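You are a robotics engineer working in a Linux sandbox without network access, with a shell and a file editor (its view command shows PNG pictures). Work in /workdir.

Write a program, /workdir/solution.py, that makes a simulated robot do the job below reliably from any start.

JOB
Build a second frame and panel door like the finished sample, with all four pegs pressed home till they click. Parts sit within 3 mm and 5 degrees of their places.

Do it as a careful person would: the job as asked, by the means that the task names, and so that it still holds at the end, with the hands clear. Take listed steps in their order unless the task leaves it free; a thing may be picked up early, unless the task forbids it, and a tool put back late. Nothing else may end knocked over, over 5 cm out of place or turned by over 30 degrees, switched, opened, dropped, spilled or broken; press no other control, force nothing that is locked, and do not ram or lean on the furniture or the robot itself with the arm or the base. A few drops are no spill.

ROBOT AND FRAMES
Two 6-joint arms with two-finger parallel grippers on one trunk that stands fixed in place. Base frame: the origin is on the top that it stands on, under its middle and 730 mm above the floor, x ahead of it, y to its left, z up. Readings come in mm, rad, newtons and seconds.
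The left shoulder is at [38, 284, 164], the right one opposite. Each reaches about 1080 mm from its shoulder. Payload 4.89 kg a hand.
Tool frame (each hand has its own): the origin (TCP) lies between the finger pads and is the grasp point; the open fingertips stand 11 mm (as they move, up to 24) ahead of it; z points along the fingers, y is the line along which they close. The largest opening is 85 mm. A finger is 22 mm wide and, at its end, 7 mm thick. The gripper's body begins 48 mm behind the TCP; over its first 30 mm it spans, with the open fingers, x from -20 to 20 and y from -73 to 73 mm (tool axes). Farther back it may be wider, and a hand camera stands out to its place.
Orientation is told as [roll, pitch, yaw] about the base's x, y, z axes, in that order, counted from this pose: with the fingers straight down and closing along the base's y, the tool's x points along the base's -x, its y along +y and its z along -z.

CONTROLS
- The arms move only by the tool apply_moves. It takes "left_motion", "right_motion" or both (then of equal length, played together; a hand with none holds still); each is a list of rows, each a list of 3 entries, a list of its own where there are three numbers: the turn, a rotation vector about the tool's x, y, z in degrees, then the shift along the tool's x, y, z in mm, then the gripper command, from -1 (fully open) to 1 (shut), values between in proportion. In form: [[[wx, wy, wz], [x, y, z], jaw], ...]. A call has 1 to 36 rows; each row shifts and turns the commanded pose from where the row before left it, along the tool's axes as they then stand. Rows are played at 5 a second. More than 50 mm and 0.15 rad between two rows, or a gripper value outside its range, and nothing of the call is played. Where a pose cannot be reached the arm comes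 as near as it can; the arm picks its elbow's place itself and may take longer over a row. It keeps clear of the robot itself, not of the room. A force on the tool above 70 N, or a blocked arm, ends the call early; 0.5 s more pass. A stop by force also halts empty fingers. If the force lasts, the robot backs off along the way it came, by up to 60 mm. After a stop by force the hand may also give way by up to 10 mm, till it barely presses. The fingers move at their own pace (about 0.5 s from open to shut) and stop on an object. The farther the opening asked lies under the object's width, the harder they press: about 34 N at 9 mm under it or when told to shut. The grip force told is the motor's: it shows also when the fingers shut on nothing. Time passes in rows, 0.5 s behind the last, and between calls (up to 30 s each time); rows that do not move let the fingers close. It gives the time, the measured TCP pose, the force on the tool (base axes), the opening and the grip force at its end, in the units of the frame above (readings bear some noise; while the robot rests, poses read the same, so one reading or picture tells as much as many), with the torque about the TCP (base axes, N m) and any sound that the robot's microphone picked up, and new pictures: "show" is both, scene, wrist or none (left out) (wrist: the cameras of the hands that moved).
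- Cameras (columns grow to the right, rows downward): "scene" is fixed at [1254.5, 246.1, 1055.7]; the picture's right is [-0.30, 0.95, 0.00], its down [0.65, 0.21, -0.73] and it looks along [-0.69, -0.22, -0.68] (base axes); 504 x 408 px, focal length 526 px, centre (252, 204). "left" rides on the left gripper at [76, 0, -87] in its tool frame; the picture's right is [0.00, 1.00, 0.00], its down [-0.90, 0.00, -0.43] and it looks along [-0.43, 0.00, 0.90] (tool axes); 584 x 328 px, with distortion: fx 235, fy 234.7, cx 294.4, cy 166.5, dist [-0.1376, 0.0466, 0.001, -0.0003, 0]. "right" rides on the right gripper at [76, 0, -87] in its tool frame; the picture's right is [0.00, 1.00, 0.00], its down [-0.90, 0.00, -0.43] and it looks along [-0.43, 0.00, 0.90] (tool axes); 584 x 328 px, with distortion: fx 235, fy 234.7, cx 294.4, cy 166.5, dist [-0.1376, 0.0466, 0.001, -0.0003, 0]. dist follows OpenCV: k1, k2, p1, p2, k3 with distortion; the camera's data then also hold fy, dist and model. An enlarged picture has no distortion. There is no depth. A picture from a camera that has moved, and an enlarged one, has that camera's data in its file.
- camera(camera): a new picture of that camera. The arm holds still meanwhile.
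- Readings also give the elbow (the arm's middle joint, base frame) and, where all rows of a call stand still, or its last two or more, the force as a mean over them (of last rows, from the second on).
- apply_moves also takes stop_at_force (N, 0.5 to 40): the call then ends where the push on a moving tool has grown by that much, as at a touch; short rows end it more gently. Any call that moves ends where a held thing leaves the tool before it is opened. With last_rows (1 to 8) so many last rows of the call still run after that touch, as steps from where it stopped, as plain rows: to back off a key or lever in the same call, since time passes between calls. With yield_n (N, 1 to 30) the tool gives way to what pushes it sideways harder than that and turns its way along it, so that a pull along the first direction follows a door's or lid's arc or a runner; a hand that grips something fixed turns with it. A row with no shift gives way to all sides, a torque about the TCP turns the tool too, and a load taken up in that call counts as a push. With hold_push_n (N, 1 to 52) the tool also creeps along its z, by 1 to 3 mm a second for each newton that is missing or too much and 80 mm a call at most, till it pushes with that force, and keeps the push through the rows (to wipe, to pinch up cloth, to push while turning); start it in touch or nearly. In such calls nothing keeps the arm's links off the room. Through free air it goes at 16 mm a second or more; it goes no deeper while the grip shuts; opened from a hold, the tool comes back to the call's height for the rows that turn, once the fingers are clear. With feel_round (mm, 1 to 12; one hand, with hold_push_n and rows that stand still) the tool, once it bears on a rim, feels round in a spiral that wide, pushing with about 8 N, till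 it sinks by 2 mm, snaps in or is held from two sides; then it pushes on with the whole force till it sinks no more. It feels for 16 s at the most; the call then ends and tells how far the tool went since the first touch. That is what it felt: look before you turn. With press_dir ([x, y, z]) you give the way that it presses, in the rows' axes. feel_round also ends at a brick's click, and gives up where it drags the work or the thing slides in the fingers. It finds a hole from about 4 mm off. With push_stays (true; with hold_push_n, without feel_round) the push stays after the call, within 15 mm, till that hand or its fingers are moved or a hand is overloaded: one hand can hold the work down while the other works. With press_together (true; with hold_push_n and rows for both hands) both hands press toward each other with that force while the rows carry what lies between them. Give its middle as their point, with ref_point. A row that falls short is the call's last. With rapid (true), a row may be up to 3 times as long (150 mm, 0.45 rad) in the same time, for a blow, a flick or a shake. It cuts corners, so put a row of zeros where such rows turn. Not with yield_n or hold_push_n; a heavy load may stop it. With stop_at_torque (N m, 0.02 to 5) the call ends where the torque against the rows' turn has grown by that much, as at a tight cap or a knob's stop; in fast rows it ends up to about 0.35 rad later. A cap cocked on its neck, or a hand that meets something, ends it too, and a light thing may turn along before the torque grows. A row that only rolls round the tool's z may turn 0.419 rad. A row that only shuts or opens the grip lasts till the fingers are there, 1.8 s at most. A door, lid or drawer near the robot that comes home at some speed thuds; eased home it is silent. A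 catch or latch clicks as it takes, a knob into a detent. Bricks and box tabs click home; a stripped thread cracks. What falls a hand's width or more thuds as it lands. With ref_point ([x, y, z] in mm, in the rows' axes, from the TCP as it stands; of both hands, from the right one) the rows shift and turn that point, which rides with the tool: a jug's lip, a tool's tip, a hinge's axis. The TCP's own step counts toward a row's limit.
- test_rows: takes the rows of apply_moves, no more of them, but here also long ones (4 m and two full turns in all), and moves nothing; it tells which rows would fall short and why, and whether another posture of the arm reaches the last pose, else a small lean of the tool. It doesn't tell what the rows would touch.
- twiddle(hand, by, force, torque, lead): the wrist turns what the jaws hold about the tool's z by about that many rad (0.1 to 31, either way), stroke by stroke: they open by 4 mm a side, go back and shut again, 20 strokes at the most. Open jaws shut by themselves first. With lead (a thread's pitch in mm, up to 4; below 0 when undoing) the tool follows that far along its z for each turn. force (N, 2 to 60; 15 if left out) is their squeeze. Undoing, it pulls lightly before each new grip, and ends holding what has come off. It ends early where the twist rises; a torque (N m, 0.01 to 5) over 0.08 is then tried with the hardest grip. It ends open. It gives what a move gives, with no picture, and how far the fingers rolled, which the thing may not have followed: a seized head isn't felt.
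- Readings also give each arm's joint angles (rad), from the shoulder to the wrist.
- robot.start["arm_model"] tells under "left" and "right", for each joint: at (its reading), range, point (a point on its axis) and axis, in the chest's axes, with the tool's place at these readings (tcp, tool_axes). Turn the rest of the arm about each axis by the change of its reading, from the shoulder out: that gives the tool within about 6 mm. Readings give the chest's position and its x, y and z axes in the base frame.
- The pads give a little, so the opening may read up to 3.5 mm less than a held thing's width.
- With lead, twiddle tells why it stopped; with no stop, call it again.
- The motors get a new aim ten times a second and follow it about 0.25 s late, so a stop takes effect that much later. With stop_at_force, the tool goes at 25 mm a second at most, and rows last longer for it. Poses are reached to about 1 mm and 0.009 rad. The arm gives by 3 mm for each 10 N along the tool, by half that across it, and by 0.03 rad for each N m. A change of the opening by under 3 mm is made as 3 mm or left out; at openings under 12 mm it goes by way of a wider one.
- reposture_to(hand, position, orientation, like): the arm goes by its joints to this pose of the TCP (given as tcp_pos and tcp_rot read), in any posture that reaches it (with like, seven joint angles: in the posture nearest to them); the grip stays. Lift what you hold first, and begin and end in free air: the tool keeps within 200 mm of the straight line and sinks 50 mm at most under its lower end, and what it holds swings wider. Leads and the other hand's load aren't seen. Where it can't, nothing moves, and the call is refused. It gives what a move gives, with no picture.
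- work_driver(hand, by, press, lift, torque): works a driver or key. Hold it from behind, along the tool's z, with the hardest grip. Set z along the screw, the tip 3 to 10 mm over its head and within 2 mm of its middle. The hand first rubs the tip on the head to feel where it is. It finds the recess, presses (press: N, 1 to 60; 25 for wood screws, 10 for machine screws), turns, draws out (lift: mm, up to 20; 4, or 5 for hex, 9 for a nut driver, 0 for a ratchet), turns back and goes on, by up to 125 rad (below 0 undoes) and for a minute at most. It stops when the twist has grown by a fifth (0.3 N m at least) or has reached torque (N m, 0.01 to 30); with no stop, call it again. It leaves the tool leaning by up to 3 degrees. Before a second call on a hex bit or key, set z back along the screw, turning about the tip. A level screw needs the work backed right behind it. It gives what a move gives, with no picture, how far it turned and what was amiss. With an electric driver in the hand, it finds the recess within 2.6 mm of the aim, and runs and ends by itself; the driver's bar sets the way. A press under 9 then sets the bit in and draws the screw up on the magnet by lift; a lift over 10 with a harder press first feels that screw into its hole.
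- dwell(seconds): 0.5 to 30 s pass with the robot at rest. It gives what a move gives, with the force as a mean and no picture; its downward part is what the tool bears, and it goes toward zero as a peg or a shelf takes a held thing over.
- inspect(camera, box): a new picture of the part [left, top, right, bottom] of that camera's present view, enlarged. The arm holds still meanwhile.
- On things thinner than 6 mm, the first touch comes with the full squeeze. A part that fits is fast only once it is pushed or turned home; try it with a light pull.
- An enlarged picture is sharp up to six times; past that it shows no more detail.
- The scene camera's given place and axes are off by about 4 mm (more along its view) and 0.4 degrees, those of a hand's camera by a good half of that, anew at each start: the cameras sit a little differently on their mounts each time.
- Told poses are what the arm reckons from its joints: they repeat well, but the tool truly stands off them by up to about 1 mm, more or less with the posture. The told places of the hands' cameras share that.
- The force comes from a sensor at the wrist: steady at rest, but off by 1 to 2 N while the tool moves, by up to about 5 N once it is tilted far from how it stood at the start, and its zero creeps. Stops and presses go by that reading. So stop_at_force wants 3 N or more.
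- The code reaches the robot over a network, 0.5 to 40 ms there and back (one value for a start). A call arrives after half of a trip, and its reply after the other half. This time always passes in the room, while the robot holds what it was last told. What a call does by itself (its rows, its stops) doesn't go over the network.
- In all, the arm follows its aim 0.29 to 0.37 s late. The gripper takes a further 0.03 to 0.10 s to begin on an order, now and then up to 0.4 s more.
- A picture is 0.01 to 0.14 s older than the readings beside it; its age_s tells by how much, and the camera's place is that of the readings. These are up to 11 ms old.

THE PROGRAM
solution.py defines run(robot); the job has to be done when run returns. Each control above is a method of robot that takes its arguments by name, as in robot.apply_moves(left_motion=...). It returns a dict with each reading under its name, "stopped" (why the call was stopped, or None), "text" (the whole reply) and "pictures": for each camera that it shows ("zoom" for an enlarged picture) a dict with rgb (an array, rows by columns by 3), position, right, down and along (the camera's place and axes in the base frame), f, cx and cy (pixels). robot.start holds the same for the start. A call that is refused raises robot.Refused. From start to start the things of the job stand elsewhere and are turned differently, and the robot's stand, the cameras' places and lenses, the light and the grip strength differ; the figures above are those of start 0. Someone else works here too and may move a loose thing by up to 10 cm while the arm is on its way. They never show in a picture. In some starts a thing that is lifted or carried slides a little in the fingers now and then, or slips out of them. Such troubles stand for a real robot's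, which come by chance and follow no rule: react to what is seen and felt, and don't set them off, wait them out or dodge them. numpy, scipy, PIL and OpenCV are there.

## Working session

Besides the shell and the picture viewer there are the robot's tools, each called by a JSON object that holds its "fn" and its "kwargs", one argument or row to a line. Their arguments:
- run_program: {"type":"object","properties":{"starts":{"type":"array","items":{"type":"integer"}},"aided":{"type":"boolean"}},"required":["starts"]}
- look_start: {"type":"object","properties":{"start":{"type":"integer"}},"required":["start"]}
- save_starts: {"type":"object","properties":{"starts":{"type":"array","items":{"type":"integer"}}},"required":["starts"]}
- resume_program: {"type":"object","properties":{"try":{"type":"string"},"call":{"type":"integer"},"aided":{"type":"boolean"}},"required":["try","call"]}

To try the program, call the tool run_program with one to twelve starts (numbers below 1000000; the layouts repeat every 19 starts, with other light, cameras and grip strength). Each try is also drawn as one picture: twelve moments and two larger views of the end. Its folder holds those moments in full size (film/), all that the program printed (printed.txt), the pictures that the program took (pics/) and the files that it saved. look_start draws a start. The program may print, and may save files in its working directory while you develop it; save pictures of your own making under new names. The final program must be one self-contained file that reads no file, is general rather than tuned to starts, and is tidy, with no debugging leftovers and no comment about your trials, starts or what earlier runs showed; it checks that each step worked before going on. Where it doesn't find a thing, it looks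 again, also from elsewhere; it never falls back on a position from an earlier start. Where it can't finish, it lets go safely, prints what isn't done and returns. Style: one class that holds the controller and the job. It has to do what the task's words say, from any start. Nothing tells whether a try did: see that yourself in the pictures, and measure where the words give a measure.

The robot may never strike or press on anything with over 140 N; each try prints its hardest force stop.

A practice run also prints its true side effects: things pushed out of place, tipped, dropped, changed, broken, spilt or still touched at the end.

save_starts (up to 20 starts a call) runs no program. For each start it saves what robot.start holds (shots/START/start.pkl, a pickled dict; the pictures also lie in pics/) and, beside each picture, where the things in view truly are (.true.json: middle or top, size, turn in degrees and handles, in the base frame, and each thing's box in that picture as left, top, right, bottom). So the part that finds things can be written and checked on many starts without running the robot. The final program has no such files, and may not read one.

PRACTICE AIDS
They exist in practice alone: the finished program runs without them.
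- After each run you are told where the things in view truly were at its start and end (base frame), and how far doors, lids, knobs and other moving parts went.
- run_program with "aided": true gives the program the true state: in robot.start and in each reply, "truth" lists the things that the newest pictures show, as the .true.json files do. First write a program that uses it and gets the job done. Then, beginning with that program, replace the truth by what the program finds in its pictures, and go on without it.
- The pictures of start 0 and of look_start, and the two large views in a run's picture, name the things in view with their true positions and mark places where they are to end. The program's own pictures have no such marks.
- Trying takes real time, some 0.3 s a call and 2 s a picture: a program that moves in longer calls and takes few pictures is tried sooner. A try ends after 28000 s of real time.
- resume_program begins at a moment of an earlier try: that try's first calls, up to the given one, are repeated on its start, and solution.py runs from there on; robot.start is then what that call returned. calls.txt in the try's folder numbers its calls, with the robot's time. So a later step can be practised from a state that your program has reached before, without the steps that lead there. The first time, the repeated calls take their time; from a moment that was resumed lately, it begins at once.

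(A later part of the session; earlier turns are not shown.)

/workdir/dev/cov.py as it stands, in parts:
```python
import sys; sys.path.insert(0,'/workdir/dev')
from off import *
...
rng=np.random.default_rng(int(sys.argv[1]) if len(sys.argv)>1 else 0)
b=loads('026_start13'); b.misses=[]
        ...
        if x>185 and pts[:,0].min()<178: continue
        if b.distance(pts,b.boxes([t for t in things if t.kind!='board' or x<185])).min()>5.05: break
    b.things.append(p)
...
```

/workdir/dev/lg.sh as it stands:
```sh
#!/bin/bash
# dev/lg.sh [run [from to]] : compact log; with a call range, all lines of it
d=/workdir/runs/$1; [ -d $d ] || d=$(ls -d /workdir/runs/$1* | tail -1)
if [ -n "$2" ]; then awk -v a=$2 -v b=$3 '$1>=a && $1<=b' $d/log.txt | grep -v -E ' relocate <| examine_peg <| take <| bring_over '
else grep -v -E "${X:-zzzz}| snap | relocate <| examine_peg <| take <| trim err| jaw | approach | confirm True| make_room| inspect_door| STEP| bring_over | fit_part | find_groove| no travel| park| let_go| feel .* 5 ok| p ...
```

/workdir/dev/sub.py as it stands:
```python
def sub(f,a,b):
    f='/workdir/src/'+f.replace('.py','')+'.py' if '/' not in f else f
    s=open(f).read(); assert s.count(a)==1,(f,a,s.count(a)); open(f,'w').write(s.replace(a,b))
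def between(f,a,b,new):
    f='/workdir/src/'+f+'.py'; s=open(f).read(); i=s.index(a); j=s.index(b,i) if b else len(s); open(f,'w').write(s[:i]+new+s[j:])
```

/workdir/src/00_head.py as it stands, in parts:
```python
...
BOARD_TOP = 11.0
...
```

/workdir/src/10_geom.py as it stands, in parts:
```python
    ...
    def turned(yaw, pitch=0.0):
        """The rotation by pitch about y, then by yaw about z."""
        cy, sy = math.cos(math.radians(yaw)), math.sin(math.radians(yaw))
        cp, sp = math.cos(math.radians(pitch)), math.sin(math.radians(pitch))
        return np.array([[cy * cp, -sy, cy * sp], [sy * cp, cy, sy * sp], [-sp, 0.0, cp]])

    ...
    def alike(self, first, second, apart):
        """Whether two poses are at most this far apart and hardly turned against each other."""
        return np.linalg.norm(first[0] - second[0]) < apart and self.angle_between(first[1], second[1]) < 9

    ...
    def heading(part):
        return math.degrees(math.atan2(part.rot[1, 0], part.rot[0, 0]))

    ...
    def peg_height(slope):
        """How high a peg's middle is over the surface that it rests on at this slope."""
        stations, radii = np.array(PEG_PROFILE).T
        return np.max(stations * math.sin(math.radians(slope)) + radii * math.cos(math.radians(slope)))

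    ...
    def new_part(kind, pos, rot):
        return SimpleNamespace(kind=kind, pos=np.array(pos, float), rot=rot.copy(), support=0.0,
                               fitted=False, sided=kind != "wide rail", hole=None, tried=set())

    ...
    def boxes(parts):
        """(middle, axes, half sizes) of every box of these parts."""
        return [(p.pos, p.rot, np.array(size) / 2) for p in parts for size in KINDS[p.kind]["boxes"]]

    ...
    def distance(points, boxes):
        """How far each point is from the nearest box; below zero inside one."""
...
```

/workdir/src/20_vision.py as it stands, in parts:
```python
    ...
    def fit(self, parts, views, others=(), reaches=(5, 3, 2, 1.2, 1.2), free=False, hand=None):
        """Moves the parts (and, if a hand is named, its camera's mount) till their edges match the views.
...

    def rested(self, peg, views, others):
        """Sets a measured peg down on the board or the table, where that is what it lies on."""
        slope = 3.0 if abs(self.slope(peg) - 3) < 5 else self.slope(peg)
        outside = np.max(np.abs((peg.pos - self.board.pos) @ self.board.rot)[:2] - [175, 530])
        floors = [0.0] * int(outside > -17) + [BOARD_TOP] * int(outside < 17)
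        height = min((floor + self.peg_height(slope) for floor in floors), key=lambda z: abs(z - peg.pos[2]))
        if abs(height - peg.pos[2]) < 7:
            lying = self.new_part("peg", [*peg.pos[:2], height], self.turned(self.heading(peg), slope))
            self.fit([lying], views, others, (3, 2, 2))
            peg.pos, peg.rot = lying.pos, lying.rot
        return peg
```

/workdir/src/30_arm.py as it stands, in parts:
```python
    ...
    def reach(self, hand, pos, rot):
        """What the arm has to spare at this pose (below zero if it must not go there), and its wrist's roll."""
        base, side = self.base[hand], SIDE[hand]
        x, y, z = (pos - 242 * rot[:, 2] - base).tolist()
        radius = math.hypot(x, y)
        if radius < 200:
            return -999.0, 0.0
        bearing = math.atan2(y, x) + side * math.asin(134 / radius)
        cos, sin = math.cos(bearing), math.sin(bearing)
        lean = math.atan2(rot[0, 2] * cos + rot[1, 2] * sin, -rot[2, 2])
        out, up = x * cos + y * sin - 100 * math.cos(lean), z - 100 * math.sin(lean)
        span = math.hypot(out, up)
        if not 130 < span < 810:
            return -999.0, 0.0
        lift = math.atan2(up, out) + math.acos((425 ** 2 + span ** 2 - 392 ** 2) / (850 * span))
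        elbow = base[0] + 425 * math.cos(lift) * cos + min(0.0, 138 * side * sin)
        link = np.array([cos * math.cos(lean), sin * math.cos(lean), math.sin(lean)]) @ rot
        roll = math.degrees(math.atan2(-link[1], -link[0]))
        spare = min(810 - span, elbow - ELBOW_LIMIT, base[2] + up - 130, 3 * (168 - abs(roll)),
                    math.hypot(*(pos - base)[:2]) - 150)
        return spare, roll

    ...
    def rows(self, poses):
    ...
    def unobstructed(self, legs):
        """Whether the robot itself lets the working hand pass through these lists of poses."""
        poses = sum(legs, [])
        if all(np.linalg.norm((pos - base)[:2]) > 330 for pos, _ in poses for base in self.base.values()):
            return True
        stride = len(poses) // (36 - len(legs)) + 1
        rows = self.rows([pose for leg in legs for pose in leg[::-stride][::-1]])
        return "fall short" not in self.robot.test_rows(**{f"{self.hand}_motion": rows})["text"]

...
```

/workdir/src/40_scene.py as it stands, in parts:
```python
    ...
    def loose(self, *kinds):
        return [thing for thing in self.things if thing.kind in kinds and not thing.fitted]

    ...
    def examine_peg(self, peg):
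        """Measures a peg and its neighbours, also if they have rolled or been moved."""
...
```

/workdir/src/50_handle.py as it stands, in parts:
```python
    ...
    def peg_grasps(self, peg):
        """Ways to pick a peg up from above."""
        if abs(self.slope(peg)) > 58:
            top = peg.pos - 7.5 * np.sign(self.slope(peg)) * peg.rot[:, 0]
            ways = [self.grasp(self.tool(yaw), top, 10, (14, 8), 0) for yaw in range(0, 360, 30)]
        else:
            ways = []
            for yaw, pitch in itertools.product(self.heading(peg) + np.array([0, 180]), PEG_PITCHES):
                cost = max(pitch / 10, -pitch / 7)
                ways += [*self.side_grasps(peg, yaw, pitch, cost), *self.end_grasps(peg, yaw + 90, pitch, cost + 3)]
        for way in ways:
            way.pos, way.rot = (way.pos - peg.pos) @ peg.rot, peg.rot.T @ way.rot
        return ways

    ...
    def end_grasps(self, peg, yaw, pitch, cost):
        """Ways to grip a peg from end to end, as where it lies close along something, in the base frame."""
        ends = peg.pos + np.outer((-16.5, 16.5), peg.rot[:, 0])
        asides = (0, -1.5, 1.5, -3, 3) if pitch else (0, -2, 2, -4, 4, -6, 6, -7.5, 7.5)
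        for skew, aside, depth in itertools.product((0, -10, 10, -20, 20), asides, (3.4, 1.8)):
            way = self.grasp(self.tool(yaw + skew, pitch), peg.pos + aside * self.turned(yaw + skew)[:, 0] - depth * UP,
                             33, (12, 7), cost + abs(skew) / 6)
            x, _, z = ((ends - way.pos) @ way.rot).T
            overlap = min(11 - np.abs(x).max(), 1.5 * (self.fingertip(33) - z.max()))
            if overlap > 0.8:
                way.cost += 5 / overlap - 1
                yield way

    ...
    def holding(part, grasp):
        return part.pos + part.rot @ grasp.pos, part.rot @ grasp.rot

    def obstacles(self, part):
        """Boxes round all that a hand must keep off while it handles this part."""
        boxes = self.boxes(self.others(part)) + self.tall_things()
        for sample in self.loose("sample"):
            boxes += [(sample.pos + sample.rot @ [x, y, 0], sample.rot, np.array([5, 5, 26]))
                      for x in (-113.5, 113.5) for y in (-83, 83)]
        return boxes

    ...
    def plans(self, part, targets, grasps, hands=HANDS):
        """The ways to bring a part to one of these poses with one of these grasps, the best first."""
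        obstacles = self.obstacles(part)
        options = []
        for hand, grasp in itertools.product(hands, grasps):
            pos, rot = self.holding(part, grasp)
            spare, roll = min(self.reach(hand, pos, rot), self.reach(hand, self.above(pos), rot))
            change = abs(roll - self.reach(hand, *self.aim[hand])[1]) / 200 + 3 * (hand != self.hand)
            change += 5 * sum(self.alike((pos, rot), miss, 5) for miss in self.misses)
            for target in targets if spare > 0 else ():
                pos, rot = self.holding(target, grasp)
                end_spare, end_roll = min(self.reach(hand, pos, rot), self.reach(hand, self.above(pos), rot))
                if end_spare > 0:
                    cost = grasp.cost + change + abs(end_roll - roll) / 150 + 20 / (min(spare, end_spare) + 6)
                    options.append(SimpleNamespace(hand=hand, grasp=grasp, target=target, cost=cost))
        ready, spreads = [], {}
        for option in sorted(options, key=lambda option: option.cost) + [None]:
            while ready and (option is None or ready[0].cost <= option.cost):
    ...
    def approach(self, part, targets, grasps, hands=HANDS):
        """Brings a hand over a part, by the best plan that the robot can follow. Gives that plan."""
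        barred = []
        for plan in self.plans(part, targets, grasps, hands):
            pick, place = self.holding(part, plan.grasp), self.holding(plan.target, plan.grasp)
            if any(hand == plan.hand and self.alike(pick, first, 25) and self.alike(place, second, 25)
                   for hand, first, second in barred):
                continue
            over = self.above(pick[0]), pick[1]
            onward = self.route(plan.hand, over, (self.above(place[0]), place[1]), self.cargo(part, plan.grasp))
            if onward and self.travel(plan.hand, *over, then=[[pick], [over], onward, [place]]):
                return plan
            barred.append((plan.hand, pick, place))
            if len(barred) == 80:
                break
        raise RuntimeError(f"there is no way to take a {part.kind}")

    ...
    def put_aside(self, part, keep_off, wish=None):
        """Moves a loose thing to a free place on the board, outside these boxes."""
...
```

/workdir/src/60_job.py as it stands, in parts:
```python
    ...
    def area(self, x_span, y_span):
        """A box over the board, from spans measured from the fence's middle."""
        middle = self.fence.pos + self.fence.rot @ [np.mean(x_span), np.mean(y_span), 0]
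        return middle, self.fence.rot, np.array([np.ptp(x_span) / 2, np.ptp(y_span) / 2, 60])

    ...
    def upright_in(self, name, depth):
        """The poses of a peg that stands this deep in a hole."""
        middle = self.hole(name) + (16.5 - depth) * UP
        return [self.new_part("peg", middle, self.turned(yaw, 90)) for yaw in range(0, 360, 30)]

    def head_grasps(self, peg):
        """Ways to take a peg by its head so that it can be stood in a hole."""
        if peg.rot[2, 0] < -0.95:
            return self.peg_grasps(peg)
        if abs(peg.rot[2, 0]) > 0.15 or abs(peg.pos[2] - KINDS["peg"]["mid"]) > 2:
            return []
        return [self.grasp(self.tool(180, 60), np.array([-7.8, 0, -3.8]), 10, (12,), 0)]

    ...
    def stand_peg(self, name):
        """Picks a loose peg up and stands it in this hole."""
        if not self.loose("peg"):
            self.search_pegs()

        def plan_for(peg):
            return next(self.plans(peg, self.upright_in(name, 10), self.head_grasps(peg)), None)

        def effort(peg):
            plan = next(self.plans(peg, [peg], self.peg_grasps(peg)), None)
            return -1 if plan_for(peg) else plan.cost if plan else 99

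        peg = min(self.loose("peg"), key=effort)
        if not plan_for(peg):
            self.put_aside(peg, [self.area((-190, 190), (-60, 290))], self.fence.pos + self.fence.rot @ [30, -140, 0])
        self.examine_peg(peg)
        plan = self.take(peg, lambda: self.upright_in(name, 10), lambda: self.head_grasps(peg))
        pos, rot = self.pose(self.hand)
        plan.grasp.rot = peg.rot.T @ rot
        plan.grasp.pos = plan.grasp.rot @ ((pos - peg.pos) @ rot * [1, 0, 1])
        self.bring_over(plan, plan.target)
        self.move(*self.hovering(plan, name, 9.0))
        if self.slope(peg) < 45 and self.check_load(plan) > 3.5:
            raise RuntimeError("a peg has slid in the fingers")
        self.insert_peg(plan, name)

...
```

```bash
cd /workdir && cat > /tmp/e.py <<'E'
import sys; sys.path.insert(0,'/workdir/dev')
from sub import *
sub('30_arm','''                    math.hypot(*(pos - base)[:2]) - 150)''','''                    math.hypot(*(pos - base)[:2]) - 150, base[0] + x - WRIST_LIMIT)''')
sub('00_head','TABLE =','WRIST_LIMIT = 90.0      # the wrists stay ahead of this x, off the robot\'s trunk\nTABLE =')
between('30_arm','''        poses = sum(legs, [])''','''        rows = self.rows([pose''','''        stride = sum(map(len, legs)) // (36 - len(legs)) + 1
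''')
sub('50_handle','''(0, -2, 2, -4, 4, -6, 6, -7.5, 7.5)
        for skew, aside, depth in itertools.product((0, -10, 10, -20, 20), asides, (3.4, 1.8)):''','''(0, -2, 2, -4, 4, -6, 6, -7.5, 7.5, -9, 9, -10, 10)
        for skew, aside, depth in itertools.product((0, -5, 5, -10, 10, -15, 15, -22, 22), asides, (3.4, 1.8)):''')
sub('50_handle','''            change += 5 * sum(self.alike((pos, rot), miss, 5) for miss in self.misses)
''','''            change += 5 * self.missed(part, grasp)
''')
sub('50_handle','''    def obstacles(self''','''    def missed(self, part, grasp):
        """How often this grasp has failed on a part that lay here."""
        return sum(self.alike(self.holding(part, grasp), miss, 5) for miss in self.misses)

    def obstacles(self''')
sub('50_handle','''            if len(barred) == 80:
                break
''','''            if len(barred) == 40:
                break
        self.misses += [pick for _, pick, _ in barred]
''')
between('20_vision','    def rested(self',None,'''    def rested(self, peg, views, others):
        """Sets a measured peg down on the board or the table, where that is what it lies on."""
        outside = np.max(np.abs((peg.pos - self.board.pos) @ self.board.rot)[:2] - [175, 530])
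        floors = [0.0] * int(outside > -17) + [BOARD_TOP] * int(outside < 17)
        for slope in (PEG_SLOPE, self.slope(peg)):
            height = min((floor + self.peg_height(slope) for floor in floors), key=lambda z: abs(z - peg.pos[2]))
            if abs(height - peg.pos[2]) < 7 and abs(slope - self.slope(peg)) < 16:
                lying = self.new_part("peg", [*peg.pos[:2], height], self.turned(self.heading(peg), slope))
                self.fit([lying], views, others, (3, 2, 1.5, 1))
                if abs(slope - self.slope(peg)) < 5 or lying.support > peg.support - 0.12:
                    peg.pos, peg.rot = lying.pos, lying.rot
                    break
        return peg
''')
sub('00_head','PEG_PITCHES','PEG_SLOPE = 3.0         # of a peg that lies on its head and its tip\nPEG_PITCHES')
between('60_job','''        def plan_for(peg):''','''        self.examine_peg(peg)''','''        def ready(peg):
            grasps = [grasp for grasp in self.head_grasps(peg) if not self.missed(peg, grasp)]
            return any(self.plans(peg, self.upright_in(name, 10), grasps))

        def effort(peg):
            plan = next(self.plans(peg, [peg], self.peg_grasps(peg)), None)
            return -1 if ready(peg) else plan.cost if plan else 99

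        peg = min(self.loose("peg"), key=effort)
        if not ready(peg):
            self.put_aside(peg, [self.area((-190, 190), (-60, 290))], self.fence.pos + self.fence.rot @ [30, -140, 0])
''')
E
python3 /tmp/e.py && cat > /tmp/p.py <<'E'
s=open('/workdir/dev/cov.py').read()
s=s.replace("        if b.distance(pts,b.boxes([t for t in things if t.kind!='board' or x<185])).min()>5.05: break","        g=b.distance(pts,b.boxes([t for t in things if t.kind!='board' or x<185])).min()\n        if 4.5<g<7: break\n    p.pos[:2]+=rng.normal(0,.8,2)")
open('/workdir/dev/cov2.py','w').write(s)
E
python3 /tmp/p.py; python3 dev/cov2.py 1 150 | tail -12; W=150 dev/lg.sh 034_start8 738 775 | grep -v -E ' snap |trim err' | grep -v -E '<(stile|wide|narrow|panel|sample|board|fence)' | head -40
```

```text
none by 0 rel 27 5 h -105 z 15.8 gap 0.5 2.1s
none by 0 rel 29 -47 h -122 z 15.8 gap -0.3 2.1s
none by -100 rel -55 -94 h -108 z 4.8 gap -0.4 1.2s
none by 0 rel -58 19 h -122 z 4.8 gap -0.1 2.0s
none by 0 rel -60 55 h 58 z 4.8 gap 0.9 1.8s
5 150 0.5243810383478801 [ 2.92226096  6.27576392  8.82934591 12.82462279 18.36664613]
738 confirm True <peg 390.6 -187.0 16.3 y179.9 t3.0 s0.97> d[-0.4 1.0 1.3] y-77
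743 examined <peg 390.9 -187.0 15.8 y179.8 t3.0 s1.00> d[-0.1 1.0 0.8] y-77
744 approach <plan left g[-23.2 0.0 17.8] w10 wide22 rel22 c1.2> [413.1 -187.1 95.0] R(-0.2,57.0)
745 confirm True <peg 391.4 -187.2 15.8 y179.9 t3.0 s1.00> d[0.4 0.8 0.8] y-77
747 confirm True <peg 391.5 -187.3 15.8 y179.8 t3.0 s1.00> d[0.5 0.7 0.8] y-77
751 feel [413.8 -187.4 34.7] 5 ok [-0.3 -0.6 0.8] F [3.0 -3.7 4.0]
752 jaw 0.00 10.0 F [2.7, -3.9, 3.7]
756 load slid inf [-23.0 0.0 18.6] R(179.9,60.3)
756 !! a peg has slid in the fingers
756 let_go
760 feel [413.5 -187.4 35.8] 5 ok [-0.4 -0.7 0.5] F [3.0 -3.8 3.8]
761 jaw 22.00 22.1 F [2.8, -4.1, 4.0]
762 survey
770 park
```

```bash
cd /workdir && wc -l src/*.py && cat dev/mk.sh && cat src/00_head.py src/10_geom.py
```

```text
    95 src/00_head.py
   120 src/10_geom.py
   419 src/20_vision.py
   255 src/30_arm.py
   226 src/40_scene.py
   326 src/50_handle.py
   406 src/60_job.py
  1847 total
#!/bin/bash
# dev/mk.sh [state.pkl] : builds solution.py with the dev hooks
cd /workdir
cat src/*.py dev/hooks.py > solution.py
if [ -n "$1" ]; then python3 - "$1" >> solution.py <<'P'
import sys,base64,re
f=sys.argv[1]; print('STATE=(%d,%r)'%(int(re.findall(r'state(\d+)',f)[0]),base64.b64encode(open(f,'rb').read())))
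P
sed -i 's/^        self.hand = "left"$/        if not hasattr(self,"resumed"): self.hand = "left"; self.use("right")/; /^        self.use("right")$/d; s/lost, setbacks = True, 0/lost, setbacks = not hasattr(self,"resumed"), 0/' solution.py
fi
python3 -m py_compile solution.py
"""Builds a frame and panel door from loose parts, against the fence of the parts board.

One stile goes to the fence, three rails and two panels slide into it, the other stile closes the
frame, and four pegs are stood in the holes and pressed till they click. Things are found by
matching their edges in the pictures of the hand cameras.

Lengths are in mm, angles in degrees and forces in N, in the robot's base frame.
A part's own frame has x along its length, y across it (a single groove faces +y) and z up.
A peg's x runs from its head to its tip. A step that goes wrong raises RuntimeError.
"""
import functools
import itertools
import math
from types import SimpleNamespace

import cv2
import numpy as np
from scipy.spatial.transform import Rotation

HANDS = ("left", "right")
SIDE = {"left": 1, "right": -1}
UP = np.array([0.0, 0.0, 1.0])
FINGERS_DOWN = np.diag([-1.0, 1.0, -1.0])

BOARD_TOP = 11.0
PART_MID = 22.0
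PART_TOP = 33.0
CLEAR_HEIGHT = 95.0     # a TCP this high passes over everything on the board, also with a load
ELBOW_LIMIT = -120.0    # the elbows stay ahead of this x, off the window behind the robot
WRIST_LIMIT = 90.0      # the wrists stay ahead of this x, off the robot's trunk
TABLE = (np.array([350.0, 0.0]), (290, 760))    # middle and reach of the area that is searched

# Each kind is a union of boxes about its middle (the jaws take the first), with holes (x, y, z of
# the rim), its colour, and the height of its middle when it lies on the board.
KINDS = {
    "stile": dict(boxes=[(272, 45, 22)], holes=[(-113.5, 8.5, 11), (113.5, 8.5, 11)], tint="pine", mid=PART_MID),
    "wide rail": dict(boxes=[(138, 45, 22), (194, 27, 6)], holes=[(-83, 0, 3), (83, 0, 3)], tint="pine", mid=PART_MID),
    "narrow rail": dict(boxes=[(138, 40, 22), (194, 22, 6)], holes=[], tint="pine", mid=PART_MID),
    "panel": dict(boxes=[(117, 50, 22), (152, 85, 6)], holes=[], tint="red", mid=PART_MID),
    "peg": dict(boxes=[(33, 10, 10)], holes=[], tint="dark", mid=15.4),
    "sample": dict(boxes=[(272, 228, 22)], holes=[], tint="pine", mid=PART_MID),
    "block": dict(boxes=[(150, 36, 18)], holes=[(x, 0, 9) for x in (-54, -18, 18, 54)], tint="white", mid=20.0),
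    "fence": dict(boxes=[(262, 15, 5)], holes=[], tint="white", mid=13.5),
    "board": dict(boxes=[(350, 1060, 11)], holes=[], tint="blue", mid=5.5),
}
WOODEN = ("stile", "wide rail", "narrow rail", "panel")
OVER_TENONS = 4.4       # fingertips this far over a part's middle plane pass over tenons and tongues
SHALLOW_GRIP = 5.8      # with the fingertips this far over it, the fingers' backs pass over other parts
GRIP_DEPTH = {"stile": -3.5, "wide rail": -6.0, "narrow rail": -6.0, "panel": OVER_TENONS}
HOLE_RADIUS = 4.3
PEG_PROFILE = [(-16.5, 4.0), (-14.8, 5.0), (-4.5, 5.0), (-4.49, 4.0), (13.3, 4.0), (16.5, 2.4)]  # x, radius
PEG_SLOPE = 3.0         # of a peg that lies on its head and its tip
PEG_PITCHES = (0, -20, 20, -35, 35, -48, 48)     # of the fingers, when they pick a peg up
FENCE_OFFSET = -48.0    # of the fence from the board's middle, along the board's y

# The door in the first stile's frame: kind, x, y, the headings that fit, how far out a part is laid
# down, and how far out it still is when the jaws let go and the fingertips push it on.
SLOTS = {
    "near rail": ("wide rail", -113.5, 91.5, (-90,), 37.0, 0.0),
    "far rail": ("wide rail", 113.5, 91.5, (90,), 37.0, 0.0),
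    "middle rail": ("narrow rail", 0.0, 91.5, (90, -90), 37.0, 0.0),
    "near panel": ("panel", -55.5, 91.5, (90, -90), 181.0, 42.0),
    "far panel": ("panel", 55.5, 91.5, (90, -90), 181.0, 42.0),
    "second stile": ("stile", 0.0, 183.0, (180,), 42.0, 15.0),
}
RAILS = ("near rail", "middle rail", "far rail")
PEG_HOLES = list(itertools.product(("first stile", "second stile"), (0, 1)))
HOLE_SEARCH = [(0.7, 0), (2.4, 0), (-1, 0), (1.5, 1.4), (1.5, -1.4), (-0.2, 1.4), (-0.2, -1.4), (4, 0), (-2.7, 0)]


class DoorBuilder:
    """Drives the two arms, one at a time, through the job."""

    def __init__(self, robot):
        self.robot = robot
        self.reply = robot.start
        self.mount = {hand: np.zeros(6) for hand in HANDS}      # shift and turn of each camera on its hand
        self.balance = {hand: np.zeros(3, np.float32) for hand in HANDS}
        self.aim = {hand: self.pose(hand) for hand in HANDS}
        self.jaw = {hand: 85.0 for hand in HANDS}
        self.lens = {hand: self.lens_of(hand, robot.start["pictures"][hand]) for hand in HANDS}
        self.base = {hand: np.add(robot.start["chest position"], robot.start["arm_model"][hand]["point"][0])
                     for hand in HANDS}
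        self.edge_tables = {}
        self.parked = set()
        self.hand = "right"         # the one at work
        self.load = None            # what it holds
        self.misses = []            # the hand poses at which a grasp has failed
        self.clicks = 0
        self.things = []
        self.board = self.fence = None
        self.door = {}              # the parts that are in place, by slot
        self.pegged = set()         # the holes whose pegs have clicked
        self.standing = None        # a peg that stands in a hole and has not clicked

    # ------------------------------------------------------------------ geometry

    @staticmethod
    def turned(yaw, pitch=0.0):
        """The rotation by pitch about y, then by yaw about z."""
        cy, sy = math.cos(math.radians(yaw)), math.sin(math.radians(yaw))
        cp, sp = math.cos(math.radians(pitch)), math.sin(math.radians(pitch))
        return np.array([[cy * cp, -sy, cy * sp], [sy * cp, cy, sy * sp], [-sp, 0.0, cp]])

    @staticmethod
    def wrap(angle, period=360.0):
        return (angle + period / 2) % period - period / 2

    @staticmethod
    def unit(vectors):
        return vectors / np.maximum(np.linalg.norm(vectors, axis=-1, keepdims=True), 1e-9)

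    @staticmethod
    def angle_between(first, second):
        """The angle of the turn from one rotation to another."""
        return math.degrees(math.acos(min(1.0, max(-1.0, (np.sum(first * second) - 1) / 2))))

    def alike(self, first, second, apart):
        """Whether two poses are at most this far apart and hardly turned against each other."""
        return np.linalg.norm(first[0] - second[0]) < apart and self.angle_between(first[1], second[1]) < 9

    @staticmethod
    def heading(part):
        return math.degrees(math.atan2(part.rot[1, 0], part.rot[0, 0]))

    @staticmethod
    def slope(part):
        """By how much a part's x points downward."""
        return -math.degrees(math.asin(min(1.0, max(-1.0, part.rot[2, 0]))))

    @staticmethod
    def peg_height(slope):
        """How high a peg's middle is over the surface that it rests on at this slope."""
        stations, radii = np.array(PEG_PROFILE).T
        return np.max(stations * math.sin(math.radians(slope)) + radii * math.cos(math.radians(slope)))

    @staticmethod
    def new_part(kind, pos, rot):
        return SimpleNamespace(kind=kind, pos=np.array(pos, float), rot=rot.copy(), support=0.0,
                               fitted=False, sided=kind != "wide rail", hole=None, tried=set())

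    def part_at(self, kind, xy, yaw):
        """A part of this kind lying flat on the board."""
        return self.new_part(kind, [xy[0], xy[1], KINDS[kind]["mid"]], self.turned(yaw))

    def beside(self, datum, kind, x, y, yaw):
        """A flat part whose place and heading are given in the frame of another."""
        return self.part_at(kind, datum.pos + datum.rot @ [x, y, 0], self.heading(datum) + yaw)

    def copy(self, part):
        return self.new_part(part.kind, part.pos, part.rot)

    @staticmethod
    def is_flat(part):
        return part.rot[2, 2] > 0.9998 and abs(part.pos[2] - KINDS[part.kind]["mid"]) < 2

    @staticmethod
    def boxes(parts):
        """(middle, axes, half sizes) of every box of these parts."""
        return [(p.pos, p.rot, np.array(size) / 2) for p in parts for size in KINDS[p.kind]["boxes"]]

    @staticmethod
    def corners(box):
        middle, rot, half = box
        return middle + (np.array(list(itertools.product((-1, 1), repeat=3))) * half) @ rot.T

    def extent(self, parts):
        return np.vstack([self.corners(box) for box in self.boxes(parts)])

    def footprint(self, part):
        """Points that cover a part's middle plane."""
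        grids = [np.stack(np.meshgrid(np.linspace(-length / 2, length / 2, length // 8 + 2),
                                      np.linspace(-width / 2, width / 2, width // 8 + 2), 0.0), -1).reshape(-1, 3)
                 for length, width, _ in KINDS[part.kind]["boxes"]]
        return part.pos + np.vstack(grids) @ part.rot.T

    @staticmethod
    def distance(points, boxes):
        """How far each point is from the nearest box; below zero inside one."""
        nearest = np.full(points.shape[:-1], 1e3)
        for middle, rot, half in boxes:
            beyond = np.abs((points - middle) @ rot) - half
            gap = np.linalg.norm(np.maximum(beyond, 0), axis=-1) + np.minimum(beyond.max(-1), 0)
            nearest = np.minimum(nearest, gap)
        return nearest

    @staticmethod
    def hidden(points, eye, boxes):
        """Which points a box hides from the eye."""
        covered = np.zeros(len(points), bool)
        for middle, rot, half in boxes:
            start = (eye - middle) @ rot
            ray = (points - eye) @ rot
            ray[np.abs(ray) < 1e-9] = 1e-9
            a, b = (-half - start) / ray, (half - start) / ray
            enter, leave = np.minimum(a, b).max(1), np.maximum(a, b).min(1)
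            covered |= (enter < leave) & (enter < 1) & (leave > 0)
        return covered

    @staticmethod
    def fingertip(opening):
        """How far the fingertips stand ahead of the TCP at this opening."""
        return math.sqrt(57.15 ** 2 - (opening / 2 - 5.2) ** 2) - 33.0

    @classmethod
    def gripper_boxes(cls, pos, rot, opening):
        """For a hand at this pose: both pads, both their backs, then the links and the body."""
        tip, inner = cls.fingertip(opening), opening / 2
        half_hand = [((-11, inner, tip - 38), (11, inner + 7, tip)),
                     ((-7.5, inner + 7, tip - 38), (7.5, inner + 13.3, tip - 6)),
                     ((-14, inner, tip - 46), (14, inner + 16, tip - 36)),
                     ((-19, max(inner - 6, min(inner, 8)), -60), (19, inner + 36, tip - 42)),
                     ((-20, 0, -78), (20, 62 + inner / 4, -50))]
        return [(pos + rot @ (np.add(low, high) / 2 * [1, side, 1]), rot, np.subtract(high, low) / 2)
                for low, high in half_hand for side in (-1, 1)]
```

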